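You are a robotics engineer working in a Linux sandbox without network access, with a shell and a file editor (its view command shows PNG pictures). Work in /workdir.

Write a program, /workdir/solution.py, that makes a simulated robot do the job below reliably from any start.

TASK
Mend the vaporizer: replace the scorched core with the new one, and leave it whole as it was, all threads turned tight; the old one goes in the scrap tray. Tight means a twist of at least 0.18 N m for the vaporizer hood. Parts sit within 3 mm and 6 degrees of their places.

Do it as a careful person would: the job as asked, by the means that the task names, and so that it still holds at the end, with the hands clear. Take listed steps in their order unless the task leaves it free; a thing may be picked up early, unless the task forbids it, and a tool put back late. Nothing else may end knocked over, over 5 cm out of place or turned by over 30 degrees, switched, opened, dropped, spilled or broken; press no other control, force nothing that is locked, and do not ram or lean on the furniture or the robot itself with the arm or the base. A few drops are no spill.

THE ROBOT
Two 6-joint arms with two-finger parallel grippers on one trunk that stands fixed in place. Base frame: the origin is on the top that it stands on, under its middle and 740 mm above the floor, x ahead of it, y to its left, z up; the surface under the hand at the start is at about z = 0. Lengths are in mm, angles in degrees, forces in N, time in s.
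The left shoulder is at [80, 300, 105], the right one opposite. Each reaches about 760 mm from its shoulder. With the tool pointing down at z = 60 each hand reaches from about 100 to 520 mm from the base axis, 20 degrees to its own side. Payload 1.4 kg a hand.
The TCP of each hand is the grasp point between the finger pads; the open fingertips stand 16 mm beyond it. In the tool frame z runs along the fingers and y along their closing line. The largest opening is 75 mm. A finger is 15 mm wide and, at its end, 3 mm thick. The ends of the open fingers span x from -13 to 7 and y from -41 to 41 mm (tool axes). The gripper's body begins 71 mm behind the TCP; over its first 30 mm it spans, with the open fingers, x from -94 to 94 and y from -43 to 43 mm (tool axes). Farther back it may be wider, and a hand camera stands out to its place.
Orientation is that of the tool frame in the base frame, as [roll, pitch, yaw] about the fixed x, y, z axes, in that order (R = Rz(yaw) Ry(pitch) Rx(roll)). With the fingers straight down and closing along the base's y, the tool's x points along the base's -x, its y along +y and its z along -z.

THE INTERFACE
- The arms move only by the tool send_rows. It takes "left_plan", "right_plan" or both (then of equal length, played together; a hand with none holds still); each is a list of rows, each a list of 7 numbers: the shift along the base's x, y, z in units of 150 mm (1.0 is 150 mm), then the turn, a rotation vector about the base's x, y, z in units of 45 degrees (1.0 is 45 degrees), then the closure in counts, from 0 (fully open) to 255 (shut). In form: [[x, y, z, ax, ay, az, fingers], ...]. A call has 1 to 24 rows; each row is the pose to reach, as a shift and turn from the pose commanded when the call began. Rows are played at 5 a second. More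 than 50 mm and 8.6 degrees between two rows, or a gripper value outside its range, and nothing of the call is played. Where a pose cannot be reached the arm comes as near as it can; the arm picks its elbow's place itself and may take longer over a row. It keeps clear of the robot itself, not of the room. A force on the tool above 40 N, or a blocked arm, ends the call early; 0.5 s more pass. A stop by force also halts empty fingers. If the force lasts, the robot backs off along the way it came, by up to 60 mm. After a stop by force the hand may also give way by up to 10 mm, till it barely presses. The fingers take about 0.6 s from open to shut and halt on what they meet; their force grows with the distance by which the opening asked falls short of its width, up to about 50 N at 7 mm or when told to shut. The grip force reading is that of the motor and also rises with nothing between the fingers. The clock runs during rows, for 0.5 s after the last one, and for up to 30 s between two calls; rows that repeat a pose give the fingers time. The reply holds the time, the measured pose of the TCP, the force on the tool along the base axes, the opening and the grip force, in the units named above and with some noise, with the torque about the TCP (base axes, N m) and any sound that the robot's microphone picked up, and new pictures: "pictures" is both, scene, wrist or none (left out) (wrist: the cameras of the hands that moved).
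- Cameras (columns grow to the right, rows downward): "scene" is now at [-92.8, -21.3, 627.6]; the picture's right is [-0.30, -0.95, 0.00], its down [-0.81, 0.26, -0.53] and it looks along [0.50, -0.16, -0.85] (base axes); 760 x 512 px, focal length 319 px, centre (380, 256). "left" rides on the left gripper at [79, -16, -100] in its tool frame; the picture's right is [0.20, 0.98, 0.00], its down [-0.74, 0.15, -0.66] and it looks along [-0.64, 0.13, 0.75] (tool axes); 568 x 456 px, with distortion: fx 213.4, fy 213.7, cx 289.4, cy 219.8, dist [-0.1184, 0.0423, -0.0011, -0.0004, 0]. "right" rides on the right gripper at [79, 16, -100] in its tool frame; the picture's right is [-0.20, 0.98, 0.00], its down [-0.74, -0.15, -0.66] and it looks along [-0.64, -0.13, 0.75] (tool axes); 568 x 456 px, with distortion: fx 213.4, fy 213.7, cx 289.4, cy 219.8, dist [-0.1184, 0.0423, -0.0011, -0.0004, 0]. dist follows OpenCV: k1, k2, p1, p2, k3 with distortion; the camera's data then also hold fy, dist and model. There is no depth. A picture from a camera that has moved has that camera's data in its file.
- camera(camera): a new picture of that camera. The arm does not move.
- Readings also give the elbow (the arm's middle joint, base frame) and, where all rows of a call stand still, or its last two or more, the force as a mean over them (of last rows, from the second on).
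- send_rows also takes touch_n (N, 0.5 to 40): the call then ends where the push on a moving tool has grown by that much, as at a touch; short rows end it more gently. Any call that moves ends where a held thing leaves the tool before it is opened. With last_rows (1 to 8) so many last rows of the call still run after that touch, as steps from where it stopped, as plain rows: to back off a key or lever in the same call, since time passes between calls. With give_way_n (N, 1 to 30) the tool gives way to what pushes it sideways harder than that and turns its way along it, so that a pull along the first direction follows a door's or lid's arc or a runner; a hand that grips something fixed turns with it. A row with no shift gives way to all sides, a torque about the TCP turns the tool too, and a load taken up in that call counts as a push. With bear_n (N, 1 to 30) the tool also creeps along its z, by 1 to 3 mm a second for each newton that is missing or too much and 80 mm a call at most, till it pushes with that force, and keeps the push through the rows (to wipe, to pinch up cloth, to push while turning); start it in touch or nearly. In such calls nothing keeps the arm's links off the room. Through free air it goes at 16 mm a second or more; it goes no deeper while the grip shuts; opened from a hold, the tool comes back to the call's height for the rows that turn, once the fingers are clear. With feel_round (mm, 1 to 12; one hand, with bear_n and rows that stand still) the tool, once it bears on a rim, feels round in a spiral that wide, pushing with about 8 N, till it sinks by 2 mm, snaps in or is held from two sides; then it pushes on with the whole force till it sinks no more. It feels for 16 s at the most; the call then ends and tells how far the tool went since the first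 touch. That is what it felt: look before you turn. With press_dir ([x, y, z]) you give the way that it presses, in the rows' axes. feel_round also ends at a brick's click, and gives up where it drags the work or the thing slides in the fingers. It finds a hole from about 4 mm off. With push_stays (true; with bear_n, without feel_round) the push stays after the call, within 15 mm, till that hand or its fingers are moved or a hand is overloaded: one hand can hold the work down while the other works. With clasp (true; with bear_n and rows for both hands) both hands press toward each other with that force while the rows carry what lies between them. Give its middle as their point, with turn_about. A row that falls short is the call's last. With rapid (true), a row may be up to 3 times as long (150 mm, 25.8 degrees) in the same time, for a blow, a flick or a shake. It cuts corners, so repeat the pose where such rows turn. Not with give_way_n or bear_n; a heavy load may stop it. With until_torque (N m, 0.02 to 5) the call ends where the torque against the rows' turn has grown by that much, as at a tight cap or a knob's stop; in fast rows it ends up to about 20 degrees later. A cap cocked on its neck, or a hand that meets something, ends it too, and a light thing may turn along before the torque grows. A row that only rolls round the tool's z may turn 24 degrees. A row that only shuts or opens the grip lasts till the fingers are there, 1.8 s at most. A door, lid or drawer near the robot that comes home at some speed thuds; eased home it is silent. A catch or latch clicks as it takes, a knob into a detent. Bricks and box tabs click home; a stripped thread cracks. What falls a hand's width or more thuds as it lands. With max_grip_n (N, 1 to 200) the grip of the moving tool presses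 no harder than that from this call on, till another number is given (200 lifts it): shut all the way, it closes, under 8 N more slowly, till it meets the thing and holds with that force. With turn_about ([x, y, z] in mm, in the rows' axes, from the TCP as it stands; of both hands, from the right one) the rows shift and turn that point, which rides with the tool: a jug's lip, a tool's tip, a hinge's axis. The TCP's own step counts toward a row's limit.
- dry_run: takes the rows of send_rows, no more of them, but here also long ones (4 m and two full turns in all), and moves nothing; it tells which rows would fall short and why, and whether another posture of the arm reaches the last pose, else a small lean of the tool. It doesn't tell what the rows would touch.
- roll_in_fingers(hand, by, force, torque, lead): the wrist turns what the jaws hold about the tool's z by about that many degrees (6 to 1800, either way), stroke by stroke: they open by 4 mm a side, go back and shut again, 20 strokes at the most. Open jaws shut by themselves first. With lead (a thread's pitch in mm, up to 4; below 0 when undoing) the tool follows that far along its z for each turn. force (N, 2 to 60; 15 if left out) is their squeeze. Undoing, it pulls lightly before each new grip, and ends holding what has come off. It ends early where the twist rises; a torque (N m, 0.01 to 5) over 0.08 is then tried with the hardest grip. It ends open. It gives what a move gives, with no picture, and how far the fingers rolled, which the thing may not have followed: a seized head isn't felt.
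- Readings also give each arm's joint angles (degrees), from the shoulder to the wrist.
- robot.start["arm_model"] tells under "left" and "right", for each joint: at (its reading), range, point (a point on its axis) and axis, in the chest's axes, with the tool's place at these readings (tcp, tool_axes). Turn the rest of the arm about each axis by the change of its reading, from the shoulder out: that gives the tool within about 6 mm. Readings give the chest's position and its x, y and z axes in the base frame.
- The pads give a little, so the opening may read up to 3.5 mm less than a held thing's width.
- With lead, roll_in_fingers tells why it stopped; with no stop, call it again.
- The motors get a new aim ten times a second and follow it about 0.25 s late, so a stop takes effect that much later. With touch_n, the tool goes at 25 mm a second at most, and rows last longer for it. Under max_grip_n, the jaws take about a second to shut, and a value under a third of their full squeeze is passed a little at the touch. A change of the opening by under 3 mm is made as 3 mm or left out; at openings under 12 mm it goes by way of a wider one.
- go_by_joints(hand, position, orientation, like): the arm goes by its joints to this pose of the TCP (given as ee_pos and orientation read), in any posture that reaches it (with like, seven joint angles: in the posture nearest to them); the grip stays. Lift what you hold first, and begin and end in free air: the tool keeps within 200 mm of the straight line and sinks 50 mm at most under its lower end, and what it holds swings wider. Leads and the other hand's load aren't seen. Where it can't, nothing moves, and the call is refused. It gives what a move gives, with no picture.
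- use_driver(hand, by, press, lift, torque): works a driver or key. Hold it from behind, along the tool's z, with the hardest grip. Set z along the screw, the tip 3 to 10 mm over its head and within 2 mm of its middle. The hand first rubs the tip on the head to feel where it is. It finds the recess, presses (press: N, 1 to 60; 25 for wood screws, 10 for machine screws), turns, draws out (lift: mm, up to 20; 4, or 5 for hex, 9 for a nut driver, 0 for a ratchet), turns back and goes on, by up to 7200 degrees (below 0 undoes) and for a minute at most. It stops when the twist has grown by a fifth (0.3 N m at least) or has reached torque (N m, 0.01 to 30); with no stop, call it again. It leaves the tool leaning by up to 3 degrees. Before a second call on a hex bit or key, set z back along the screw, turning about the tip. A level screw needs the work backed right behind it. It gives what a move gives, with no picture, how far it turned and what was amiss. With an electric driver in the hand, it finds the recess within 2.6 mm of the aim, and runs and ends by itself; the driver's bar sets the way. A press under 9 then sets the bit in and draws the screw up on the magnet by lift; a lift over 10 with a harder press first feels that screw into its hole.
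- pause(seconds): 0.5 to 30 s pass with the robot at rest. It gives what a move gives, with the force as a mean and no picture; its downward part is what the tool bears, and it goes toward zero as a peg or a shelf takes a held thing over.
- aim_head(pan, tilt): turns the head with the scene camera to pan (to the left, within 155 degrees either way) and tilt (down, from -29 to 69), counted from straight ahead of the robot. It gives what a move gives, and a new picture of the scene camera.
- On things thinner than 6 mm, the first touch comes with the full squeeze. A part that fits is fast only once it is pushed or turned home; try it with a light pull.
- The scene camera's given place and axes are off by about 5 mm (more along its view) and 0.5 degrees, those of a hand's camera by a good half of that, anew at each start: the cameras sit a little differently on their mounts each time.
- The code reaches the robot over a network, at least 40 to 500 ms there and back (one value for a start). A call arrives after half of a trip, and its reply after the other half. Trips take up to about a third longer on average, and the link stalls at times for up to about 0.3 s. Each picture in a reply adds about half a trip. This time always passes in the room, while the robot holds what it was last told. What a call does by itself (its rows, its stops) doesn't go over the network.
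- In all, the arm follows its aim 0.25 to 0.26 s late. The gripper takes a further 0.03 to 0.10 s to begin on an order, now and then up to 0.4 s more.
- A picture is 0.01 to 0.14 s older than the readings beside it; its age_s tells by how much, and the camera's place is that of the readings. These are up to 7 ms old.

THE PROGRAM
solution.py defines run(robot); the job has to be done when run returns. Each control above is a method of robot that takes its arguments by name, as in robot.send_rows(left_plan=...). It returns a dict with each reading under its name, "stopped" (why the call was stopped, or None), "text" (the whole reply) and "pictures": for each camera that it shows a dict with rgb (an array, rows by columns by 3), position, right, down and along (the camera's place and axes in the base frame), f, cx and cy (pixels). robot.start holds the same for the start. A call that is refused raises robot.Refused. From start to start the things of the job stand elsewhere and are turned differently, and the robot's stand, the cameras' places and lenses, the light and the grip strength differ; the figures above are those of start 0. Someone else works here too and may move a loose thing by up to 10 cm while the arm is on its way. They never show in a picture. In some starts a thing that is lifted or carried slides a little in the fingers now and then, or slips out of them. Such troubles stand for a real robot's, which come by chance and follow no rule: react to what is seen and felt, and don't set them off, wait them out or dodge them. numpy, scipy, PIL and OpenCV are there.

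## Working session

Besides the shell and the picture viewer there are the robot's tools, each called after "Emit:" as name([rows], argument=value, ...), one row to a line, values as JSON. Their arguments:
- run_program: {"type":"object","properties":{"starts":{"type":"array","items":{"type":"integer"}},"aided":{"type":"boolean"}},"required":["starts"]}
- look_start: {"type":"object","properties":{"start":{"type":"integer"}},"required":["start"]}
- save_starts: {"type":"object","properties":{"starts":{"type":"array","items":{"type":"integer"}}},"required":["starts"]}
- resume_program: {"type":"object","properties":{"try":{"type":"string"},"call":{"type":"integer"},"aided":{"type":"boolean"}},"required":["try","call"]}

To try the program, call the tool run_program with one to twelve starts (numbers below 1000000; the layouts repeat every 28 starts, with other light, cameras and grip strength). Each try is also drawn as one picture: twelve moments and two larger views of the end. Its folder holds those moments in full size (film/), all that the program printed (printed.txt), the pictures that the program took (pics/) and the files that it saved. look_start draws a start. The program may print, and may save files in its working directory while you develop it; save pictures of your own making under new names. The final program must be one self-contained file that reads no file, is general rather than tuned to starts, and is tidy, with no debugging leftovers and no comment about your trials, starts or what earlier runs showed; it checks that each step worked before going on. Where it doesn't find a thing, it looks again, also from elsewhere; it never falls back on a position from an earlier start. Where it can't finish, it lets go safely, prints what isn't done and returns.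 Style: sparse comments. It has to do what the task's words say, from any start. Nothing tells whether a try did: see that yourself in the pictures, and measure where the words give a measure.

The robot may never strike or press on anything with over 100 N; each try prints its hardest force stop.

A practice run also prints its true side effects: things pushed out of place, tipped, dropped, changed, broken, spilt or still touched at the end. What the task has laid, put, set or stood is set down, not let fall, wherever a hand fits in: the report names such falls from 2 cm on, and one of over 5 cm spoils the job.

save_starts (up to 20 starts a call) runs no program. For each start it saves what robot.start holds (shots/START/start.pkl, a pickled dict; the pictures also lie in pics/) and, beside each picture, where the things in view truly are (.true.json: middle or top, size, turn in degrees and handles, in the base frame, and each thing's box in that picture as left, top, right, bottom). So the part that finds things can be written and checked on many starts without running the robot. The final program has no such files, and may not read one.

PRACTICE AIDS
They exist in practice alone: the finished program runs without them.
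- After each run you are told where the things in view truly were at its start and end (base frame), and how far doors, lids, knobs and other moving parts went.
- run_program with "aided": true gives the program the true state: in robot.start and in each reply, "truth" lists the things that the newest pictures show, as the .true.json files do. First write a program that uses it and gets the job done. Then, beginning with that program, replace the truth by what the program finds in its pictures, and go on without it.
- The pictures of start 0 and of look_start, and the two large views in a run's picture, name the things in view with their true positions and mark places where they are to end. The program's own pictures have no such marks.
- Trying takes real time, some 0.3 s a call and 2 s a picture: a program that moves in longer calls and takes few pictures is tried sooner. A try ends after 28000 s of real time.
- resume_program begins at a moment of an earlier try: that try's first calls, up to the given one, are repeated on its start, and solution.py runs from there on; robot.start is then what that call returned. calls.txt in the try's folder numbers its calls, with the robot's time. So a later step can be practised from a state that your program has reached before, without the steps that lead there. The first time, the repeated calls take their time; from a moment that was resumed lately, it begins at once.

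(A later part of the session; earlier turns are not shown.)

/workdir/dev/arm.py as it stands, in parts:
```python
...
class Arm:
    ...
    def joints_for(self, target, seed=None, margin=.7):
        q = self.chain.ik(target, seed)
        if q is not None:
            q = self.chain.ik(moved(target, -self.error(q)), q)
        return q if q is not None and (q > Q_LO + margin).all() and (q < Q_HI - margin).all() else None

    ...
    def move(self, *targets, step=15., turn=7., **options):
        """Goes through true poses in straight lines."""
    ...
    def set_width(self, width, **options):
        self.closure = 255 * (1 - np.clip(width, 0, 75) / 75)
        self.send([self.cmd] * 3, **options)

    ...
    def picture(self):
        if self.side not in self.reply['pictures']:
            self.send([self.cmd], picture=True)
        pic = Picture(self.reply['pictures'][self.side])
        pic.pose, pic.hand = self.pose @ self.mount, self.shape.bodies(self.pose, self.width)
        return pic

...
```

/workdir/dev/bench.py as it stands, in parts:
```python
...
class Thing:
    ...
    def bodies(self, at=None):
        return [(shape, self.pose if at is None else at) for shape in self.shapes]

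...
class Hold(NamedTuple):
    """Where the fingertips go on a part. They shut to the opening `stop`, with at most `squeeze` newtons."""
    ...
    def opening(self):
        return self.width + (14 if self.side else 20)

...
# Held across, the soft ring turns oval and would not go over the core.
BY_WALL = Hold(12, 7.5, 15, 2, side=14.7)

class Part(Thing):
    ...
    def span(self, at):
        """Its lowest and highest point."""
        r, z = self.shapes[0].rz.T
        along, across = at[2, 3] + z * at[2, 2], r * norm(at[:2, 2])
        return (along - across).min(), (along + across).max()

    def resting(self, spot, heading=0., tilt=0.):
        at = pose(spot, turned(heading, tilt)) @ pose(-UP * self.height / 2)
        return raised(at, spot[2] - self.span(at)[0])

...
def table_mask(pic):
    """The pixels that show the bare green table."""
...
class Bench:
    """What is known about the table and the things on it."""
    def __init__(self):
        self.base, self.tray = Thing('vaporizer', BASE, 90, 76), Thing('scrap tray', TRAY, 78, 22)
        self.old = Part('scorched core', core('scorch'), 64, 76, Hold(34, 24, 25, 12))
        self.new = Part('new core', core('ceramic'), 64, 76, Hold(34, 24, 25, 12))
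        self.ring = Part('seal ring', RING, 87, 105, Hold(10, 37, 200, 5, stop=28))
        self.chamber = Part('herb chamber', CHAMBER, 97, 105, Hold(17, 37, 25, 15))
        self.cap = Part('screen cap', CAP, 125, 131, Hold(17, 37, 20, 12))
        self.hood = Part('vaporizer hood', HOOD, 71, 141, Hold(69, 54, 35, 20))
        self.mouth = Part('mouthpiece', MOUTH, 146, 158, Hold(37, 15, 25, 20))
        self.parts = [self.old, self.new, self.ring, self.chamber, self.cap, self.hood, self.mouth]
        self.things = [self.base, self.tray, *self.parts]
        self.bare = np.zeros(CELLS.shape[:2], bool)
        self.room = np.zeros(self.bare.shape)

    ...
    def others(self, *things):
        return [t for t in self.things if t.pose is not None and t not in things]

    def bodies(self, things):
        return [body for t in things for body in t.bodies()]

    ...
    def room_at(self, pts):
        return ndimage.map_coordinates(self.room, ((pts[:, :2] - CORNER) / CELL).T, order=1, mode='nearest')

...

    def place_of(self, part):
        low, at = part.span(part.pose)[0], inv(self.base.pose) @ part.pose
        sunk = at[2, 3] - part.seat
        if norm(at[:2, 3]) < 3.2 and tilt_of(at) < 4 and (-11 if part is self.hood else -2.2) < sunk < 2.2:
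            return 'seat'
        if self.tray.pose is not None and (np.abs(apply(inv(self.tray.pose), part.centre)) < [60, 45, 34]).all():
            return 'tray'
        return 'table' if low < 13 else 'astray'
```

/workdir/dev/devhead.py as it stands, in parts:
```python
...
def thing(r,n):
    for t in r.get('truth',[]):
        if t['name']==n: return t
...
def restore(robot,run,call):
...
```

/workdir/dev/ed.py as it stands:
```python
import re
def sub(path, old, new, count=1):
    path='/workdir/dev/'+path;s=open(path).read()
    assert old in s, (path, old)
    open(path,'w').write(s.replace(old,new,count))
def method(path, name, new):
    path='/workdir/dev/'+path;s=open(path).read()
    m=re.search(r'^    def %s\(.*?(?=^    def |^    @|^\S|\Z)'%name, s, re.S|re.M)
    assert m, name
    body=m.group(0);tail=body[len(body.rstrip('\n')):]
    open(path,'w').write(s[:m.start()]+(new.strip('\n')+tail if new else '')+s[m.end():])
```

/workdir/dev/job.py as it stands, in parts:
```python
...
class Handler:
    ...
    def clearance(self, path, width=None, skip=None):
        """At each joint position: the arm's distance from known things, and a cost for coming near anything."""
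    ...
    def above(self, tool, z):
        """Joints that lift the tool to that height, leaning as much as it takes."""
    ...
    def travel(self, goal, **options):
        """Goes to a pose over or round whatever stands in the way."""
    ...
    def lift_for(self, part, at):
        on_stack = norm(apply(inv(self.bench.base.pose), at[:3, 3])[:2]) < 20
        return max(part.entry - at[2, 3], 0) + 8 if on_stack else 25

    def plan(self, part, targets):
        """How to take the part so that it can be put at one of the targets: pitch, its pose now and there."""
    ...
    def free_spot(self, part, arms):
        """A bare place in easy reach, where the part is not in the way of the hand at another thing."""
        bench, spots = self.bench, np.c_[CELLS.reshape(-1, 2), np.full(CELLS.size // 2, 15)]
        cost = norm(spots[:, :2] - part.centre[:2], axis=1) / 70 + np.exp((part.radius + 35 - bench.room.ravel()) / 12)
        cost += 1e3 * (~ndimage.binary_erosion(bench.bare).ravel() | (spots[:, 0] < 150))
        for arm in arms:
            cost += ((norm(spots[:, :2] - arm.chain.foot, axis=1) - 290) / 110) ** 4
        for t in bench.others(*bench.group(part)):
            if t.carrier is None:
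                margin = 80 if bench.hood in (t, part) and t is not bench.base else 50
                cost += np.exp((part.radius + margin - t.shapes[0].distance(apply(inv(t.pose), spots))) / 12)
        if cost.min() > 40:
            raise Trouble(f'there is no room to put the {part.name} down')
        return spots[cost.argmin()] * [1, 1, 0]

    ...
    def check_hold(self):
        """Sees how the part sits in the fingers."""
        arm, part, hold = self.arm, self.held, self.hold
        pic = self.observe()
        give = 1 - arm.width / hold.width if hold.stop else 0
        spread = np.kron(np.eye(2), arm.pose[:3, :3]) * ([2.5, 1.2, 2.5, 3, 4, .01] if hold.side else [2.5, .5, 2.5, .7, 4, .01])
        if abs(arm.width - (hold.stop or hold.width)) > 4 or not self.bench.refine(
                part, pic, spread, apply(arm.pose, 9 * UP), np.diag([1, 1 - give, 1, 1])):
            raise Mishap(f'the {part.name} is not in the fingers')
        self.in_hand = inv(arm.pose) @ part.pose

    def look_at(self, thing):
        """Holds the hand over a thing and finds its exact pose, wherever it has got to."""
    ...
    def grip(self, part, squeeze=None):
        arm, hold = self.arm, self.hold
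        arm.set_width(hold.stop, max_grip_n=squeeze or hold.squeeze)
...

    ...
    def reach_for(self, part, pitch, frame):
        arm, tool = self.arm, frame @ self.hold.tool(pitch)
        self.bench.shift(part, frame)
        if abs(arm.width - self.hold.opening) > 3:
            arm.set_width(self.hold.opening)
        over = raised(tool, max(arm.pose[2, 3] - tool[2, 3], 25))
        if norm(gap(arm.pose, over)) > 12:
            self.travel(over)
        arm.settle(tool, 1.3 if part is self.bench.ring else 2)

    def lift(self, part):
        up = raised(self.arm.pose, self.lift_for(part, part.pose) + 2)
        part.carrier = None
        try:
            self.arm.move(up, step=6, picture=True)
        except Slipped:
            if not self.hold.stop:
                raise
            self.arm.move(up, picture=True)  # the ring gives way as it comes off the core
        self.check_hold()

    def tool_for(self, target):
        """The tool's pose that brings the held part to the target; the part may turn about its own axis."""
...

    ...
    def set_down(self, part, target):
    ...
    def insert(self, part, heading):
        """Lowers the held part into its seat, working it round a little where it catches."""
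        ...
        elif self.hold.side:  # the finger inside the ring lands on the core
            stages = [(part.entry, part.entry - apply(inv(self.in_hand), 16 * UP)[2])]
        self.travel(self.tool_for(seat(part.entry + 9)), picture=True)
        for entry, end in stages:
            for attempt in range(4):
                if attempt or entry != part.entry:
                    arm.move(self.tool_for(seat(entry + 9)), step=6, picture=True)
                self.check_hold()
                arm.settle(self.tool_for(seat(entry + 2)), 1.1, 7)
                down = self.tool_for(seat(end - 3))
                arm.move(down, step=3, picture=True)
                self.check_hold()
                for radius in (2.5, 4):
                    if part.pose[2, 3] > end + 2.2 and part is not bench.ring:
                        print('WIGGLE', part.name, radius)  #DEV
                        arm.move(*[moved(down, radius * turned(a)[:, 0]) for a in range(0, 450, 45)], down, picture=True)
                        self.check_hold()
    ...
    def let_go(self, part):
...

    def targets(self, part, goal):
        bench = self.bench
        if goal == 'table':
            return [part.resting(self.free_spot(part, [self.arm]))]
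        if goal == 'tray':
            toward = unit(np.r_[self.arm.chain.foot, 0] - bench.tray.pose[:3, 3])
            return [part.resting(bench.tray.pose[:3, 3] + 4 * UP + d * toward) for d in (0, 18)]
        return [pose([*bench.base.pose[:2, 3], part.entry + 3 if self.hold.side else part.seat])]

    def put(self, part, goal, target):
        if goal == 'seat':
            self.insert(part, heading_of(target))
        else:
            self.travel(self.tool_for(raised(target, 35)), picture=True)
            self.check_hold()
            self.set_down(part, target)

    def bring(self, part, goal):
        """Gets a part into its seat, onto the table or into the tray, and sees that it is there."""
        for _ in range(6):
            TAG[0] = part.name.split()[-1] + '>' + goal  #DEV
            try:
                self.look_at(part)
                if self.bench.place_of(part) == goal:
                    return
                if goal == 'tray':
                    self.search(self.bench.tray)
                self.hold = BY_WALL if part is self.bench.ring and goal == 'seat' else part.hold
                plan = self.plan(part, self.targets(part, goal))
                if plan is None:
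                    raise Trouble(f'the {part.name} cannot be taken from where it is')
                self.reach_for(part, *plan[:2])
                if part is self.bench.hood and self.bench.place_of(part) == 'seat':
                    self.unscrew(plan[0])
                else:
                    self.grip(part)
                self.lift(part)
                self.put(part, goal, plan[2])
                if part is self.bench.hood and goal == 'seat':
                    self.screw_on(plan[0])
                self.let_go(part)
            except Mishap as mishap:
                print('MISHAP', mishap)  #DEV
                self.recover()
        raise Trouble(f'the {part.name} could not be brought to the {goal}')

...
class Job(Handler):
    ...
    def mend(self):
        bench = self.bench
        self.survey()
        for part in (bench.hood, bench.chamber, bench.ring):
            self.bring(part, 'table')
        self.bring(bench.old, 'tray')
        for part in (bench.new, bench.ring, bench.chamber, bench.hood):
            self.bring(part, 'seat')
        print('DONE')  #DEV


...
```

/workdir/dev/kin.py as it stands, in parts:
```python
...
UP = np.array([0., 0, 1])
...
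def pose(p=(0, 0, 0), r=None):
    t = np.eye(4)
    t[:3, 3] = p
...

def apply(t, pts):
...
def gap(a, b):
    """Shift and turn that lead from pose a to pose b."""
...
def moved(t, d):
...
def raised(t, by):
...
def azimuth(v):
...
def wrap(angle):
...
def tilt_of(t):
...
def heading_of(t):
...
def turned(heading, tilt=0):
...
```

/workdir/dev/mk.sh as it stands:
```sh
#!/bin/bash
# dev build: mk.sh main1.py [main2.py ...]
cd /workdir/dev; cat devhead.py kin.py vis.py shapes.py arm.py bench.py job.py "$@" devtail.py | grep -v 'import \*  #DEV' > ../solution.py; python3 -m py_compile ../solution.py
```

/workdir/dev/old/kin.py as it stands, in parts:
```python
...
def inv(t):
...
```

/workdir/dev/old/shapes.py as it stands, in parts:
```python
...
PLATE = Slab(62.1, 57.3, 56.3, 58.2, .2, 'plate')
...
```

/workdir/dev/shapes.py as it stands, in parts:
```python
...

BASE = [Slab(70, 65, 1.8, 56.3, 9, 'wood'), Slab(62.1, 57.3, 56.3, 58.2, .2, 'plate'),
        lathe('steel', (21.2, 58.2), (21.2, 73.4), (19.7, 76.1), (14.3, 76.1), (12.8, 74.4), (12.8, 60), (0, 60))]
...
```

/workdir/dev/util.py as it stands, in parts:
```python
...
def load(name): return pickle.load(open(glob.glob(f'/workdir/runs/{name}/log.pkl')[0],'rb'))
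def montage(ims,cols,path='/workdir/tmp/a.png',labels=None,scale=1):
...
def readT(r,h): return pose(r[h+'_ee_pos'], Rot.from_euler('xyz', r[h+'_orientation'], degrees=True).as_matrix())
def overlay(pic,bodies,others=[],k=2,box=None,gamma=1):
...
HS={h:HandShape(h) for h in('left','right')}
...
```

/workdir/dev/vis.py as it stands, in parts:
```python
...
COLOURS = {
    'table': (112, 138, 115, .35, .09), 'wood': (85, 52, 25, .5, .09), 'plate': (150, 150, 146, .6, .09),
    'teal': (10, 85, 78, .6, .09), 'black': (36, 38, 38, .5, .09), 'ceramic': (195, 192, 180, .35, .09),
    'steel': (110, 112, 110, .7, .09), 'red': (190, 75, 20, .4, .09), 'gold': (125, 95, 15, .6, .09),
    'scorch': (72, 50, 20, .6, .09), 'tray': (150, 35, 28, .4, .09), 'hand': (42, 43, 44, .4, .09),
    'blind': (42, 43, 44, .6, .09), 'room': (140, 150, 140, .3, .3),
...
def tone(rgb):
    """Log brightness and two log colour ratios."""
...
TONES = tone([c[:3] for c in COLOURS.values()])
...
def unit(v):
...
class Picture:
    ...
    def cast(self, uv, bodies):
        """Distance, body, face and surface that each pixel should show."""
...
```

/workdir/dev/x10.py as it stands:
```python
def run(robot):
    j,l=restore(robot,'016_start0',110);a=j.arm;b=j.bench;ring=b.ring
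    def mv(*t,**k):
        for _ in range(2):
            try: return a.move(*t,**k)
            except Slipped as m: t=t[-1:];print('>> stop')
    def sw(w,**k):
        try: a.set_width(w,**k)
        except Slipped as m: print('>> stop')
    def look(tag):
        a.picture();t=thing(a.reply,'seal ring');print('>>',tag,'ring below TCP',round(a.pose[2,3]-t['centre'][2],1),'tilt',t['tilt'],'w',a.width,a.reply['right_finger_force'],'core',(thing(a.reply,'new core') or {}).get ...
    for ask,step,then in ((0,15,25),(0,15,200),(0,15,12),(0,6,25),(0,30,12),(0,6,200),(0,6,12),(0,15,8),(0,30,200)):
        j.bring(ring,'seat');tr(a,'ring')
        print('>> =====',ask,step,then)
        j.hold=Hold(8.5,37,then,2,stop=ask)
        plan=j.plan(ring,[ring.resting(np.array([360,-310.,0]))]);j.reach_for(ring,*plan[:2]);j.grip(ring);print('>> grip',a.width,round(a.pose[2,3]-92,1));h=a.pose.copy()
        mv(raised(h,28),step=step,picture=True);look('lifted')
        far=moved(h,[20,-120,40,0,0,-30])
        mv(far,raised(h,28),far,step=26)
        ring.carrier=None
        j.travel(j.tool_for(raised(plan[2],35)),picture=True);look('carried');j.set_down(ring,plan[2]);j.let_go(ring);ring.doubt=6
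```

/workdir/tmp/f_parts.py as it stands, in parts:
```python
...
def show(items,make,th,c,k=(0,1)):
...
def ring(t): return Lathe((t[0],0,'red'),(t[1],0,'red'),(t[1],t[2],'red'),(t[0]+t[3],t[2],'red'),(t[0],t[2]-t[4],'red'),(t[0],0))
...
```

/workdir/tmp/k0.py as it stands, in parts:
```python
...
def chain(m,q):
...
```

```bash
cd /workdir; cat > dev/show.sh <<'EOF'
#!/bin/bash
# show.sh RUN [from] [n]
grep -v 'sight\|travel\|^  File\|^    [a-z~^ ]' /workdir/runs/$1/out.txt | sed 's/F \[[^]]*\] //; s/np.float64//g; s/  */ /g' | cut -c1-130 | awk -v a=${2:-1} '$1+0>=a && $1~/^[0-9]+$/{on=1} on' | head -${3:-60}
EOF
chmod +x dev/show.sh; dev/show.sh 020_start0
cat > dev/crop.py <<'EOF'
# crop.py half k RUN:call,call ...
from util import *
half,k=int(sys.argv[1]),float(sys.argv[2]);ims=[];lab=[]
for a in sys.argv[3:]:
    run,calls=a.split(':');s,L=load(run)
    for i in map(int,calls.split(',')):
        r=L[i-1]['r']
        for h,d in r['pictures'].items():
            p=Picture(d);ims.append(overlay(p,[],k=k,box=(apply(readT(r,h),[0,0,25]),half) if half and h!='scene' else None));lab.append(f'{run}:{i}')
montage(ims,max(1,1500//max(i.shape[1] for i in ims)),labels=lab)
EOF
python3 dev/crop.py 60 3 020_start0:8,10,11,13,14
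```

```text
1 ring>seat [ 426.1 -196.1 56.8] lag [ 1.3 -0.5 2.1 -0.1] Mz 0.0 w 21.0 0.0
2 ring>seat [ 424.3 -183.2 57.3] lag [ 2. -0.7 4.5 0.1] Mz 0.01 w 21.0 0.0
3 ring>seat [ 423.4 -181.2 22.4] lag [ 1.9 0. 7.9 -0.1] Mz 0.02 w 21.0 0.1
4 ring>seat [ 423.6 -180.7 21.9] lag [ 2.4 1.2 8.9 -0.4] Mz -0.06 w 21.0 0.1
5 ring>seat [ 422.4 -181.8 17.8] lag [ 1.2 1.9 6.3 -0.2] Mz -0.01 w 21.0 0.1
6 ring>seat [ 421.4 -182.2 15.3] lag [ 0.2 1.8 3.8 -0.2] Mz -0.03 w 7.3 31.3
7 ring>seat [ 422.2 -182.1 38.2] lag [-1.4 1.1 -8.2 0. ] Mz -0.02 w 7.3 31.2
 fit seal ring 0.94 [ 428.3 -195. 25.5] tilt 1.3 moved [-0.2 0.6 0.2] ERR [-3.7 -1. -1.5] ttilt 1
8 ring>seat [265.7 -97.1 131.9] lag [ 0. 0.2 3.5 -0. ] Mz -0.01 w 7.0 31.5
 fit seal ring 0.9 [ 277.3 -105.4 118.8] tilt 0.7 moved [ 0.4 0.2 -0.4] ERR [-1.7 0.6 -0.2] ttilt 1
9 ring>seat [264.9 -96.5 126.6] lag [0. 0.5 3.8 0.1] Mz 0.03 w 7.0 31.3
10 ring>seat [265.5 -97. 124.6] lag [-0.6 1.4 2.6 -0.3] Mz -0.03 w 7.0 30.9
11 ring>seat [265.4 -96.8 121.3] lag [-0.1 0.9 5.9 -0.3] Mz 0.0 w 7.0 30.9
 fit seal ring 0.88 [ 277. -105.2 107.8] tilt 1.3 moved [ 0.2 0.1 -0.4] ERR [-2. -0.2 -0.2] ttilt 1
12 ring>seat [265.2 -96.9 121.6] lag [-0.2 0. 0.2 0.1] Mz -0.02 w 7.0 31.6
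13 ring>seat [265.1 -96.4 122.2] lag [-0.2 0.4 0.8 0. ] Mz -0.03 w 21.0 0.1
14 ring>seat [265. -96.6 140. ] lag [-1.4 -0.6 -0.6 0.2] Mz -0.03 w 21.0 0.0
 fit seal ring 0.48 [ 278.6 -103.6 97.7] tilt 1.1 moved [1.7 1.9 5.7] ERR [ 0.6 0.4 -5.3] ttilt 27
 plan seal ring inf None
Traceback (most recent call last):
<run_path>.Trouble: the seal ring cannot be taken from where it is
```

View /workdir/tmp/a.png

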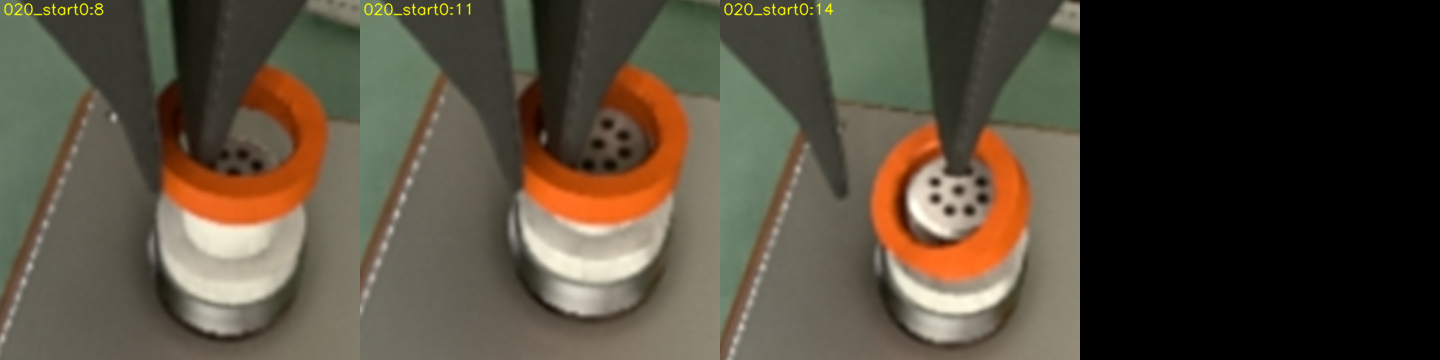

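```bash
cd /workdir/dev; python3 - <<'EOF'
from ed import *
sub('bench.py',"BY_WALL = Hold(12,","BY_WALL = Hold(12.5,")
method('arm.py','settle','''
    def settle(self, target, across, down, hover=10.):
        """Comes down to a pose. Short moves are lost in the friction, so a miss is tried again from above."""
        aim = target
        for slack in (1, 1, 1.15, 1.3, 1.5, 2):
            self.move(raised(aim, hover), raised(aim, hover), aim, step=9)
            miss = gap(self.pose, target)[:3]
            if norm(miss / [across, across, down]) < slack or abs(miss[2]) > 5:
                return
            aim = moved(target, (gap(target, aim)[:3] + .5 * miss).clip(-2, 2))
''')
sub('job.py',"arm.settle(tool, 1.3 if part is self.bench.ring else 2)","arm.settle(tool, 2, 1 if part is self.bench.ring else 2.5)")
sub('job.py',"arm.settle(self.tool_for(seat(entry + 2)), 1.1, 7)","arm.settle(self.tool_for(seat(entry + 2)), 1.1, 4, 7)")
sub('x10.py',"    for ask,step","    j.hold=BY_WALL;plan=j.plan(ring,[ring.resting(np.array([360,-310.,0]))]);j.reach_for(ring,12,plan[1]);j.grip(ring);j.lift(ring);j.put(ring,'table',plan[2]);j.let_go(ring)\n    for ask,step")
EOF
./mk.sh stub.py x10.py
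```

```text
(no output)
```

Emit:
resume_program(try="016_start0", call=110, aided=true)

```text
start 0: the program ran to its end; ended at 373 s after 33 calls; force stops 0; side effects: none; picture: runs/021_start0/film.png
truly, at the start (base frame, mm): desk vaporizer middle [279.0, -105.0, 38.0], turned -161.0 degrees; new core middle [371.0, -286.0, 20.0], turned 101.0 degrees; mouthpiece middle [279.0, -105.0, 173.0], turned -161.0 degrees; vaporizer hood middle [279.0, -105.0, 110.0], turned -161.0 degrees; scrap tray inside top [445.0, -443.0, 4.0], turned -128.0 degrees; scrap tray middle [445.0, -443.0, 11.0], turned -128.0 degrees; tissue box middle [620.0, -380.0, 63.0], turned -71.0 degrees; leaflet middle [541.0, 87.0, 133.0], turned -86.0 degrees; vape box middle [620.0, -590.0, 11.0], turned -56.0 degrees
truly, at the end (base frame, mm): 
cpu 4 TypeError: 'NoneType' object is not subscriptable
```

```bash
cd /workdir/runs; cat 021_start0/out.txt | grep '^>>\|^[A-Z<]' | cut -c1-140
```

```text
>> ===== 0 15 25
>> grip 35.6 11.4
>> lifted ring below TCP 16.0 tilt 1 w 18.5 21.5 core [278.0, -105.0, 85.0]
>> stop
Traceback (most recent call last):
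TypeError: 'NoneType' object is not subscriptable
```

```bash
cd /workdir; dev/show.sh 021_start0 14; grep '^3[0-3] ' runs/021_start0/out.txt | cut -c90-300; python3 dev/crop.py 60 3 021_start0:29,30,31,33
```

```text
14 ring>seat [ 358.3 -309.8 58.9] lag [-0.7 2.2 -3.3 0. ] Mz 0.01 w 21.3 0.0
 fit seal ring 0.91 [ 360.2 -311.5 4.2] tilt 0.0 moved [-0.2 -1.2 1.3] ERR [-3.8 -2.5 -0.8] ttilt 0
 plan seal ring 4.7 (2, (-2.0), (42.0), array([ 276.55, -105.21, 108. ]))
15 ring>seat [ 359.9 -297.8 58.7] lag [-0.9 -1.1 -0.4 0. ] Mz 0.03 w 21.3 0.1
16 ring>seat [ 360. -296.7 21.1] lag [ 1.9 -1.4 3.8 -0.5] Mz 0.0 w 21.3 0.1
17 ring>seat [ 359.6 -296.4 19.5] lag [ 1.5 -1.4 2.2 -0.4] Mz 0.0 w 6.7 27.6
18 ring>seat [ 360. -296.5 44.1] lag [-1.5 -1. -5.9 -0.2] Mz 0.0 w 6.7 27.6
 fit seal ring 0.94 [ 360.6 -311.2 28.2] tilt 0.7 moved [-0.1 -0. -0.6] ERR [-3.4 -2.2 -0.8] ttilt 0
19 ring>seat [267. -95.5 133.9] lag [ 0.9 0. 2.2 -0.3] Mz 0.01 w 6.7 27.5
 fit seal ring 0.89 [ 277.8 -105.3 117.5] tilt 1.1 moved [ 0.3 0.1 -0.3] ERR [-1.2 -0.3 -0.5] ttilt 1
20 ring>seat [266.4 -95. 127.8] lag [0.8 0.5 1.3 0.1] Mz 0.05 w 6.7 26.5
21 ring>seat [266.3 -95.1 121.1] lag [0.8 0.4 6.2 0.1] Mz 0.02 w 6.7 26.7
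 fit seal ring 0.89 [ 277.2 -105. 104.6] tilt 0.2 moved [ 0.1 0. -0.3] ERR [-1.8 -0. -0.4] ttilt 1
22 ring>seat [266.4 -95.2 121.7] lag [ 0.2 -0.2 0.4 -0. ] Mz -0.01 w 6.7 27.0
23 ring>seat [265.3 -93.9 122.2] lag [-0.9 1.2 0.9 -0.1] Mz 0.01 w 21.6 0.1
24 ring>seat [265.3 -93.9 140.4] lag [-1.2 -0.3 -0.1 0.1] Mz -0.01 w 21.6 0.1
25 ring>seat [ 275.4 -106.9 125.3] lag [ 0.7 1.7 -1.8 -0.3] Mz -0.02 w 21.6 0.1
 fit seal ring 0.91 [ 277.5 -106.6 92.2] tilt 0.5 moved [ 1. -0.9 0.2] ERR [-2.5 -0.6 0.2] ttilt 0
>> ===== 0 15 25
 plan seal ring 7.5 (2, (42.0), (-2.0), array([ 360., -310., 0.]))
26 ring>seat [ 274.1 -107.7 125.2] lag [-0.4 1.1 -1.5 -0.2] Mz 0.0 w 56.6 0.1
27 ring>seat [ 276.9 -108.6 127.4] lag [-0.3 -0.4 1.1 0.1] Mz -0.01 w 56.6 0.1
28 ring>seat [ 276.7 -107.4 103.9] lag [ 1.6 -1.1 2.6 0.2] Mz 0.0 w 56.6 0.0
29 ring>seat [ 276.9 -105.9 103.4] lag [1.7 0.5 2.2 0.2] Mz 0.01 w 35.6 24.1
>> grip 35.6 11.4
30 ring>seat [ 277.2 -107.4 132. ] lag [ 0. -2.5 -2.3 0. ] Mz -0.04 w 18.5 21.5
>> lifted ring below TCP 16.0 tilt 1 w 18.5 21.5 core [278.0, -105.0, 85.0]
31 ring>seat [ 294.1 -190.5 140.4] lag [0. 0. 0. 0.] Mz -0.01 w 0.0 26.9 heard: thud stopped in row 7 (right hand): the held thing
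>> stop
32 ring>seat [ 297.7 -225.5 143.4] lag [3.5 1.2 0.1 0.4] Mz -0.01 w 0.0 27.2
33 ring>seat [ 360.5 -308.7 53. ] lag [1.5 2. 5.2 0. ] Mz -0.04 w 0.0 26.8
Traceback (most recent call last):
TypeError: 'NoneType' object is not subscriptable
04 w 18.5 21.5
26.9 heard: thud stopped in row 7 (right hand): the held thing left the tool; the commanded pose is now the measured one
0.0 27.2
.0 26.8
```

View /workdir/tmp/a.png

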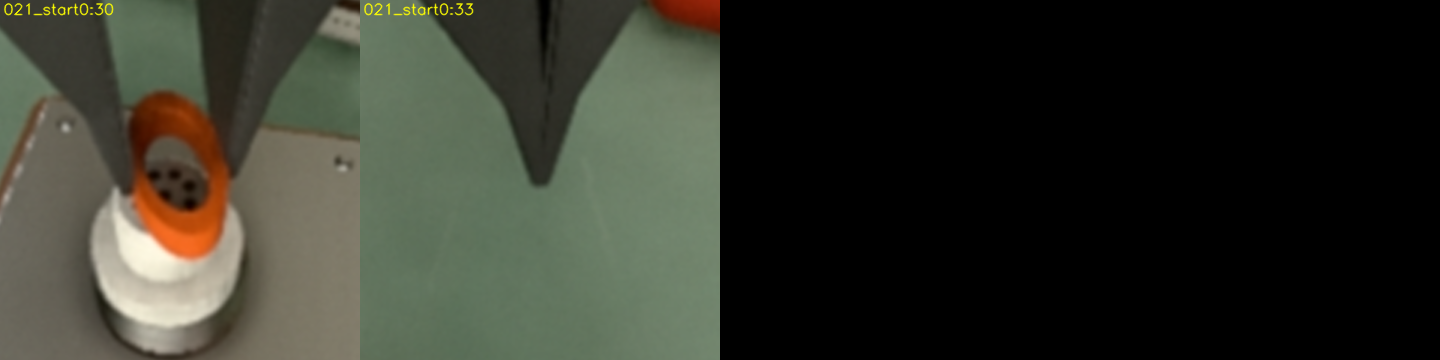

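```bash
cd /workdir/dev
cat > x10.py <<'EOF'
def run(robot):
    j,l=restore(robot,'016_start0',110);a=j.arm;b=j.bench;ring=b.ring
    def mv(*t,**k):
        for _ in range(2):
            try: return a.move(*t,**k)
            except Slipped as m: t=t[-1:];print('>> stop')
    def sw(w,**k):
        try: a.set_width(w,**k)
        except Slipped as m: print('>> stop')
    F=lambda:a.reply['right_finger_force']
    def look(tag):
        a.picture();t=thing(a.reply,'seal ring');print('>>',tag,'ring below TCP',round(a.pose[2,3]-t['centre'][2],1),'tilt',t['tilt'],'w',a.width,F())
    spot=ring.resting(np.array([360,-310.,0]))
    j.hold=BY_WALL;plan=j.plan(ring,[spot]);j.reach_for(ring,12,plan[1]);j.grip(ring);j.lift(ring);j.put(ring,'table',plan[2]);j.let_go(ring)
    for ask in (36,35.5,35,34.5,34,33.5,33):
        j.look_at(ring);j.hold=Hold(9,37,200,2,stop=ask);plan=j.plan(ring,[spot]);j.reach_for(ring,*plan[:2]);j.grip(ring);h=a.pose.copy();print('>> ===== table',ask,a.width,F(),round(h[2,3]-5,1))
        up=raised(h,14);far=moved(up,[-30,-45,0,0,0,-20]);mv(up,*[far,up]*6,step=26,picture=True);look('carried')
        mv(raised(h,2),step=4) if thing(a.reply,'seal ring')['centre'][2]>8 else None
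        j.let_go(ring);j.search(ring)
    for want,step in ((8,8),(8,15),(12,8),(12,15),(5,8),(8,4),(8,8),(12,8)):
        j.bring(ring,'seat')
        print('>> =====',want,step);ask=35.6-want/7
        j.hold=Hold(8.5,37,200,2,stop=ask)
        plan=j.plan(ring,[spot]);j.reach_for(ring,*plan[:2]);j.grip(ring)
        for _ in range(6):
            print('>> grip',round(ask,1),a.width,F(),round(a.pose[2,3]-92,1))
            if abs(F()-want)<3: break
            ask+=.5*(F()-want)/7;sw(41);sw(ask)
        h=a.pose.copy()
        mv(raised(h,28),step=step,picture=True);look('lifted')
        ring.carrier=None
        try: j.travel(j.tool_for(raised(plan[2],25)),picture=True)
        except Slipped: print('>> stop');j.travel(j.tool_for(raised(plan[2],25)),picture=True)
        look('carried');j.set_down(ring,plan[2]);j.let_go(ring);ring.doubt=6
EOF
./mk.sh stub.py x10.py
```

```text
(no output)
```

Emit:
resume_program(try="016_start0", call=110, aided=true)

```text
start 0: the program ran to its end; ended at 907 s after 280 calls; force stops 0; side effects: none; picture: runs/022_start0/film.png
truly, at the start (base frame, mm): desk vaporizer middle [279.0, -105.0, 38.0], turned -161.0 degrees; new core middle [371.0, -286.0, 20.0], turned 101.0 degrees; mouthpiece middle [279.0, -105.0, 173.0], turned -161.0 degrees; vaporizer hood middle [279.0, -105.0, 110.0], turned -161.0 degrees; scrap tray inside top [445.0, -443.0, 4.0], turned -128.0 degrees; scrap tray middle [445.0, -443.0, 11.0], turned -128.0 degrees; tissue box middle [620.0, -380.0, 63.0], turned -71.0 degrees; leaflet middle [541.0, 87.0, 133.0], turned -86.0 degrees; vape box middle [620.0, -590.0, 11.0], turned -56.0 degrees
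truly, at the end (base frame, mm): desk vaporizer middle [279.0, -105.0, 38.0], turned -161.0 degrees; new core middle [280.0, -106.0, 85.0], turned 143.0 degrees; seal ring middle [280.0, -105.0, 92.0], turned 76.0 degrees; herb chamber middle [269.0, -266.0, 17.0], turned 165.0 degrees; screen cap middle [268.0, -266.0, 36.0], turned 166.0 degrees; mouthpiece middle [180.0, 22.0, 111.0], turned -109.0 degrees; vaporizer hood middle [180.0, 21.0, 48.0], turned -107.0 degrees; scorched core middle [451.0, -441.0, 24.0], turned 119.0 degrees; scrap tray inside top [445.0, -443.0, 4.0], turned -128.0 degrees; scrap tray middle [445.0, -443.0, 11.0], turned -128.0 degrees; leaflet middle [541.0, 87.0, 133.0], turned -86.0 degrees; tissue box middle [620.0, -380.0, 63.0], turned -71.0 degrees; vape box middle [620.0, -590.0, 11.0], turned -56.0 degrees
cpu 30 280 ring>seat [ 359.8 -306.7   36.3] lag [-2.6  1.8 -5.1 -0. ] F [0.2, 0.2, -1.3] Mz 0.0 w 56.6 0.0
```

```bash
cd /workdir/runs; cat 022_start0/out.txt | grep '^>>\|^[A-Z<]' | cut -c1-140
```

```text
>> ===== table 36 36.4 0.0 10.8
>> carried ring below TCP 24.8 tilt 0 w 36.4 0.0
>> ===== table 35.5 35.6 0.1 11.5
>> carried ring below TCP 15.3 tilt 1 w 35.8 1.3
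>> ===== table 35 34.7 1.5 10.1
>> carried ring below TCP 18.1 tilt 0 w 34.7 1.5
>> ===== table 34.5 34.7 0.9 10.9
>> carried ring below TCP 26.2 tilt 0 w 34.7 0.0
>> ===== table 34 33.6 0.7 12.7
>> carried ring below TCP 12.8 tilt 0 w 33.6 0.6
>> ===== table 33.5 33.3 0.9 12.1
>> carried ring below TCP 12.2 tilt 0 w 33.3 0.7
>> ===== table 33 33.3 0.7 12.3
>> carried ring below TCP 12.0 tilt 0 w 33.3 0.9
>> ===== 8 8
>> grip 34.5 36.1 9.8 13.1
>> stop
>> lifted ring below TCP 18.2 tilt 1 w 34.4 0.6
>> carried ring below TCP 16.2 tilt 1 w 34.2 0.6
>> ===== 8 15
>> grip 34.5 36.4 9.3 12.5
>> lifted ring below TCP 16.2 tilt 1 w 34.7 1.1
>> carried ring below TCP 16.0 tilt 1 w 34.7 0.2
>> ===== 12 8
>> grip 33.9 35.8 14.1 11.9
>> stop
>> lifted ring below TCP 14.5 tilt 2 w 33.3 1.5
>> carried ring below TCP 12.0 tilt 2 w 33.3 1.0
>> ===== 12 15
>> grip 33.9 36.1 13.3 12.9
>> stop
>> lifted ring below TCP 16.9 tilt 0 w 33.6 0.4
>> carried ring below TCP 14.3 tilt 1 w 33.6 1.0
>> ===== 5 8
>> grip 34.9 35.8 6.8 12.1
>> stop
>> lifted ring below TCP 14.7 tilt 2 w 34.7 0.7
>> carried ring below TCP 14.0 tilt 2 w 34.7 0.6
>> ===== 8 4
>> grip 34.5 36.4 8.9 11.5
>> lifted ring below TCP 12.5 tilt 2 w 34.7 0.3
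>> carried ring below TCP 10.5 tilt 2 w 34.7 0.8
>> ===== 8 8
>> grip 34.5 36.4 11.8 11.6
>> grip 34.7 36.4 10.6 11.6
>> stop
>> lifted ring below TCP 16.8 tilt 0 w 34.4 1.0
>> carried ring below TCP 15.8 tilt 1 w 34.4 0.8
>> ===== 12 8
>> grip 33.9 35.6 9.1 12.4
>> stop
>> lifted ring below TCP 20.4 tilt 2 w 33.9 1.6
>> carried ring below TCP -49.4 tilt 0 w 33.6 0.1
```

```bash
cd /workdir/dev; python3 - <<'EOF'
s=open('x10.py').read()
s=s[:s.index("    for ask in (36,")]+'''    for ask in (33.5,33.5,32,30):
        j.bring(ring,'seat')
        j.hold=Hold(8.5,37,200,2,stop=ask)
        plan=j.plan(ring,[spot]);j.reach_for(ring,*plan[:2]);j.grip(ring)
        print('>> ===== grip',round(ask,1),a.width,F(),round(a.pose[2,3]-92,1))
        h=a.pose.copy()
        for d in (3,6,8,10,12,14,16,18,20,23,27):
            mv(raised(h,d),step=2,picture=True);look(str(gap(h,a.pose)[:3].round(1)))
        ring.carrier=None
        try: j.travel(j.tool_for(raised(plan[2],25)),picture=True)
        except Slipped: print('>> stop');j.travel(j.tool_for(raised(plan[2],25)),picture=True)
        look('carried');j.set_down(ring,plan[2]);j.let_go(ring);ring.doubt=6
'''
open('x10.py','w').write(s)
EOF
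./mk.sh stub.py x10.py
```

```text
(no output)
```

Emit:
resume_program(try="016_start0", call=110, aided=true)

```text
start 0: the program ran to its end; ended at 417 s after 59 calls; force stops 0; side effects: none; picture: runs/023_start0/film.png
truly, at the start (base frame, mm): desk vaporizer middle [279.0, -105.0, 38.0], turned -161.0 degrees; new core middle [371.0, -286.0, 20.0], turned 101.0 degrees; mouthpiece middle [279.0, -105.0, 173.0], turned -161.0 degrees; vaporizer hood middle [279.0, -105.0, 110.0], turned -161.0 degrees; scrap tray inside top [445.0, -443.0, 4.0], turned -128.0 degrees; scrap tray middle [445.0, -443.0, 11.0], turned -128.0 degrees; tissue box middle [620.0, -380.0, 63.0], turned -71.0 degrees; leaflet middle [541.0, 87.0, 133.0], turned -86.0 degrees; vape box middle [620.0, -590.0, 11.0], turned -56.0 degrees
truly, at the end (base frame, mm): desk vaporizer middle [279.0, -105.0, 38.0], turned -161.0 degrees; new core middle [279.0, -105.0, 85.0], turned 140.0 degrees; seal ring middle [281.0, -107.0, 103.0], turned 178.0 degrees; herb chamber middle [269.0, -266.0, 17.0], turned 165.0 degrees; screen cap middle [268.0, -266.0, 36.0], turned 166.0 degrees; mouthpiece middle [180.0, 22.0, 111.0], turned -109.0 degrees; vaporizer hood middle [180.0, 21.0, 48.0], turned -107.0 degrees; scorched core middle [451.0, -441.0, 24.0], turned 119.0 degrees; scrap tray inside top [445.0, -443.0, 4.0], turned -128.0 degrees; leaflet middle [541.0, 87.0, 133.0], turned -86.0 degrees; scrap tray middle [445.0, -443.0, 11.0], turned -128.0 degrees
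cpu 5 <run_path>.Trouble: fallen seal ring
```

```bash
cd /workdir/runs; cat 023_start0/out.txt | grep '^>>\|^[A-Z<]' | cut -c1-140
```

```text
>> ===== grip 33.5 35.6 9.1 12.6
>> [-0.2  0.2  2.5] ring below TCP 12.2 tilt 1 w 35.6 8.9
>> [ 0.1 -0.   5.7] ring below TCP 12.4 tilt 1 w 35.6 9.1
>> [-0.  -0.   7.3] ring below TCP 13.0 tilt 1 w 35.6 8.5
>> [0.2 0.1 9.4] ring below TCP 13.1 tilt 1 w 35.6 8.8
>> [ 0.2 -0.2 11.3] ring below TCP 13.0 tilt 1 w 35.6 8.6
>> [-0.2  0.1 13.1] ring below TCP 12.8 tilt 1 w 35.6 8.2
>> stop
>> [ 0.6  0.2 15.9] ring below TCP 12.6 tilt 21 w 34.2 4.5
>> stop
>> [ 0.5  0.2 17.7] ring below TCP 14.4 tilt 23 w 33.6 2.5
>> [-0.3 -0.8 18.9] ring below TCP 20.5 tilt 34 w 33.3 0.1
>> [ 0.5 -0.  23.5] ring below TCP 25.2 tilt 34 w 33.3 0.0
>> [ 0.1 -0.4 26.9] ring below TCP 28.6 tilt 34 w 33.3 0.0
>> carried ring below TCP -58.3 tilt 34 w 33.3 0.0
Traceback (most recent call last):
<run_path>.Trouble: fallen seal ring
```

```bash
cd /workdir/dev
python3 - <<'EOF'
from ed import *
J='job.py'
sub('bench.py',"Hold(10, 37, 200, 5, stop=28)","Hold(8, 37, 200, 2, stop=33)")
sub('bench.py',"return self.width + (14 if self.side else 20)","return self.width + (14 if self.side or self.stop else 20)")
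sub('bench.py',"BY_WALL = Hold(12.5, 7.5, 15, 2, side=14.7)","BY_WALL = [Hold(12.5, 7.5, 15, 2, side=side) for side in (14.7, -14.7)]")
method('bench.py','place_of','''
    def place_of(self, part):
        low, at = part.span(part.pose)[0], inv(self.base.pose) @ part.pose
        sunk = at[2, 3] - part.seat
        if norm(at[:2, 3]) < 3.5 and tilt_of(at) < 4.5 and (-11 if part is self.hood else -2.5) < sunk < 2.5:
            return 'seat'
        if part is self.old and (np.abs(apply(inv(self.tray.pose), part.centre)) < [60, 45, 34]).all():
            return 'tray'
        stands = tilt_of(at) < 8 and (low < 13 or part is self.ring and abs(low - PLATE) < 3)
        return 'aside' if stands else 'astray'
''')
sub('shapes.py',"BASE = [","PLATE = 58.2\nBASE = [")
method(J,'holds','''
    def approach(self, part, at, hold, pitch, free):
        """The best way for the hand to be on a part that lies so, leaning from its axis by pitch:
        cost and the part's pose turned toward the hand. free: the part may lie in any direction."""
        arm, centre, tilt = self.arm, apply(at, UP * part.height / 2), tilt_of(at)
        bearing = arm.chain.bearing(centre)
        if free or not 8 < tilt < 172:
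            tilts = [tilt, -tilt] if 8 < tilt < 172 else [180 * round(tilt / 180)]
            ways = [(turn, t) for turn in (0, 20, -20, 40, -40, 60, -60, 80, -80, 100, -100) for t in tilts]
        else:
            ways = [(wrap(azimuth(s * at[:3, 2]) - bearing), s * tilt) for s in (1, -1)]
        best = np.inf, None
        for turn, tilt in ways:
            if abs(turn) / 60 > best[0] or not -55 < wrap(pitch - tilt) < 85:
                continue
            frame = pose(centre, turned(bearing + turn, tilt)) @ pose(-UP * part.height / 2)
            tool = frame @ hold.tool(pitch)
            low = arm.joints_for(tool, margin=3)
            high = None if low is None else arm.joints_for(raised(tool, self.lift_for(part, at)), low, 2.5)
            if high is not None:
                solid, cost = self.clearance([low, high], hold.opening, part)
                if solid.min() > 2 and cost.sum() + abs(turn) / 60 < best[0]:
                    best = cost.sum() + abs(turn) / 60, frame
        return best
''')
method(J,'plan','''
    def plan(self, part, holds, targets):
        """How to take the part so that it can be put at one of the targets: hold, pitch, its pose now and there."""
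        best, upright = (np.inf, None), tilt_of(part.pose) < 15
        for hold in holds:
            for more in (0, 5, -6, 10, 16, 24, 33, 42) if upright else np.arange(-180, 180, 5) - hold.lean:
                pitch, extra = hold.lean + more, abs(more) / (4 if part is self.bench.ring else 12) * upright
                if extra > best[0] or more < 0 and self.bench.mouth.carrier is part:
                    continue
                cost, start = self.approach(part, part.pose, hold, pitch, False)
                for target in targets:
                    if cost + extra < best[0]:
                        further, end = self.approach(part, target, hold, pitch, True)
                        best = min(best, (cost + extra + further, (hold, pitch, start, end)), key=lambda b: b[0])
        print('   plan', part.name, round(best[0], 1), best[1] and (best[1][1], heading_of(best[1][2]).round(), heading_of(best[1][3]).round(), best[1][3][:3, 3]))  #DEV
        return best[1]
''')
method(J,'lift','''
    def lift(self, part):
        up = raised(self.arm.pose, self.lift_for(part, part.pose) + 2)
        part.carrier = None
        try:
            self.arm.move(up, step=16 if self.hold.stop else 6, picture=True)
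        except Slipped:
            if not self.hold.stop:
                raise
            self.arm.move(up, picture=True)  # the ring gives way as it comes off the core
        self.check_hold()
''')
method(J,'targets','''
    def targets(self, part, goal):
        bench = self.bench
        if goal == 'aside' and part is bench.ring:
            return [part.resting(apply(bench.base.pose, [x, y, PLATE])) for x in (37, -37) for y in (33, -33)]
        if goal == 'aside':
            return [part.resting(self.free_spot(part, [self.arm]))]
        if goal == 'tray':
            toward = unit(np.r_[self.arm.chain.foot, 0] - bench.tray.pose[:3, 3])
            return [part.resting(bench.tray.pose[:3, 3] + 4 * UP + d * toward) for d in (0, 16)]
        return [pose([*bench.base.pose[:2, 3], part.entry + 3 if part is bench.ring else part.seat])]
''')
sub(J,'''                self.hold = BY_WALL if part is self.bench.ring and goal == 'seat' else part.hold
                plan = self.plan(part, self.targets(part, goal))
''','''                holds = BY_WALL if part is self.bench.ring and goal == 'seat' else [part.hold]
                plan = self.plan(part, holds, self.targets(part, goal))
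''')
sub(J,'''                self.reach_for(part, *plan[:2])
''','''                self.hold, *plan = plan
                self.reach_for(part, *plan[:2])
''')
sub(J,"self.bring(part, 'table')","self.bring(part, 'aside')")
sub(J,"self.travel(self.tool_for(raised(target, 35)), picture=True)","self.travel(self.tool_for(raised(target, 14 if part is self.bench.ring else 30)), picture=True)")
sub(J,"([2.5, 1.2, 2.5, 3, 4, .01] if hold.side else [2.5, .5, 2.5, .7, 4, .01])","([2.5, 1.2, 3.5, 3, 5, .01] if part is self.bench.ring else [2.5, .5, 2.5, .7, 4, .01])")
sub(J,"np.exp((part.radius + 35 - bench.room.ravel()) / 12)","np.exp((part.radius + 45 - bench.room.ravel()) / 14)")
sub(J,"""            cost += ((norm(spots[:, :2] - arm.chain.foot, axis=1) - 290) / 110) ** 4
""","""            out = spots[:, :2] - arm.chain.foot
            cost += ((norm(out, axis=1) - 290) / 110) ** 4 + np.exp((45 - bench.room_at(spots[:, :2] + 60 * unit(out))) / 20)
""")
EOF
cat > ../tmp/cs.py <<'EOF'
import sys;sys.path.insert(0,'/workdir/dev')
from util import *
from bench import *
D={};names=list(COLOURS);pairs={}
for run in sys.argv[1:]:
    s,L=load(run);F=pickle.load(open(f'/workdir/runs/{run}/fits.pkl','rb'))
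    for f in F[6:]:
        l=L[f['call']-1]
        if f['found']<.4 or l['h'] not in l['r']['pictures'] or l['h']=='scene': continue
        b=Bench();by={t.name:t for t in b.things}
        for n,p in f['things'].items(): by[n].pose=p
        th=by[f['name']];th.pose=f['at']
        p=Picture(l['r']['pictures'][l['h']]);p.pose=f['cam'];hand=HS[l['h']].bodies(f['hand'],l['r'][l['h']+'_width'])
        t=tone(cv2.GaussianBlur(p.rgb,(0,0),1));m=table_mask(p);tab=np.median(t[m],0)
        g=np.dstack(np.meshgrid(np.arange(0,568,3),np.arange(0,456,3)));d,w,fc,st=p.cast(g.reshape(-1,2),hand+b.bodies(b.others()))
        st=st.reshape(g.shape[:2]);tt=t[::3,::3]
        for k in np.unique(st):
            mk=ndimage.binary_erosion(st==k,iterations=1)
            if mk.sum()>8:
                x=tt[mk];x=x[np.random.default_rng(0).integers(len(x),size=40)];D.setdefault(names[k],[]).append(np.c_[x,x-tab])
        D.setdefault('tab',[]).append(np.r_[tab,tab][None])
for k,v in D.items():
    v=np.vstack(v);q=np.percentile(v,[10,50,90],axis=0);print(f'{k:8}',len(v),'abs',q[1,:3],(q[2,:3]-q[0,:3])/2.56,'rel',q[1,3:],(q[2,3:]-q[0,3:])/2.56,'slope',np.polyfit(v[:,3],v[:,4:],1)[0])
pickle.dump(D,open('/workdir/tmp/cols.pkl','wb'))
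EOF
python3 ../tmp/cs.py 016_start{0,1,3,4,5,8}; python3 -c "
from util import *
for k,t in zip(COLOURS,TONES): print(k,t)"
```

```text
table    4000 abs [ 5.06 -0.12 -0.11] [0.33 0.09 0.07] rel [0.03 0.02 0.01] [0.32 0.08 0.05] slope [0.07 0.05]
wood     3720 abs [ 4.37  0.3  -0.42] [0.35 0.12 0.23] rel [-0.63  0.46 -0.29] [0.35 0.12 0.22] slope [-0.04  0.38]
plate    3640 abs [ 4.99  0.01 -0.07] [0.25 0.04 0.04] rel [-0.    0.17  0.06] [0.23 0.03 0.02] slope [-0.02  0.08]
teal     3040 abs [ 4.11 -1.41 -0.09] [0.36 0.24 0.06] rel [-0.88 -1.25  0.04] [0.36 0.24 0.05] slope [0.28 0.09]
black    3080 abs [ 3.79 -0.22 -0.11] [0.31 0.15 0.15] rel [-1.2  -0.04  0.03] [0.32 0.14 0.13] slope [0.14 0.2 ]
tray     2920 abs [ 4.46  0.95 -0.27] [0.42 0.35 0.17] rel [-0.57  1.11 -0.15] [0.42 0.36 0.17] slope [-0.58  0.35]
hand     4000 abs [ 4.26 -0.07 -0.05] [0.34 0.07 0.09] rel [-0.76  0.09  0.09] [0.35 0.06 0.08] slope [0.08 0.18]
blind    4000 abs [ 4.52 -0.02 -0.05] [0.62 0.08 0.07] rel [-0.48  0.14  0.09] [0.62 0.06 0.05] slope [ 0.07 -0.  ]
tab      100 abs [ 5.   -0.15 -0.13] [0.09 0.03 0.04] rel [ 5.   -0.15 -0.13] [0.09 0.03 0.04] slope [ 0.1  -0.01]
ceramic  2400 abs [ 5.32 -0.02 -0.07] [0.22 0.05 0.03] rel [0.31 0.14 0.07] [0.23 0.03 0.02] slope [0.1  0.09]
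steel    2480 abs [ 4.66 -0.03 -0.09] [0.33 0.12 0.07] rel [-0.33  0.13  0.05] [0.31 0.11 0.07] slope [0.02 0.15]
red      1480 abs [ 4.54  0.73 -0.95] [0.25 0.06 0.21] rel [-0.46  0.88 -0.81] [0.27 0.06 0.21] slope [-0.11  0.37]
gold     1720 abs [ 4.48  0.17 -1.07] [0.27 0.07 0.33] rel [-0.55  0.34 -0.94] [0.27 0.06 0.32] slope [0.01 0.34]
scorch   1600 abs [ 4.17  0.35 -0.56] [0.29 0.06 0.16] rel [-0.84  0.49 -0.41] [0.31 0.05 0.16] slope [-0.12  0.18]
table [ 4.95 -0.18 -0.16]
wood [ 4.25  0.38 -0.47]
plate [ 5.13  0.   -0.02]
teal [ 4.21 -1.25 -0.07]
black [ 4.05 -0.04  0.  ]
ceramic [ 5.34  0.01 -0.06]
steel [ 4.87 -0.02 -0.02]
red [ 4.53  0.79 -0.86]
gold [ 4.43  0.23 -1.19]
scorch [ 4.15  0.27 -0.56]
tray [ 4.34  1.13 -0.14]
hand [ 4.14 -0.02  0.02]
blind [ 4.14 -0.02  0.02]
room [ 5.1  -0.06 -0.06]
```

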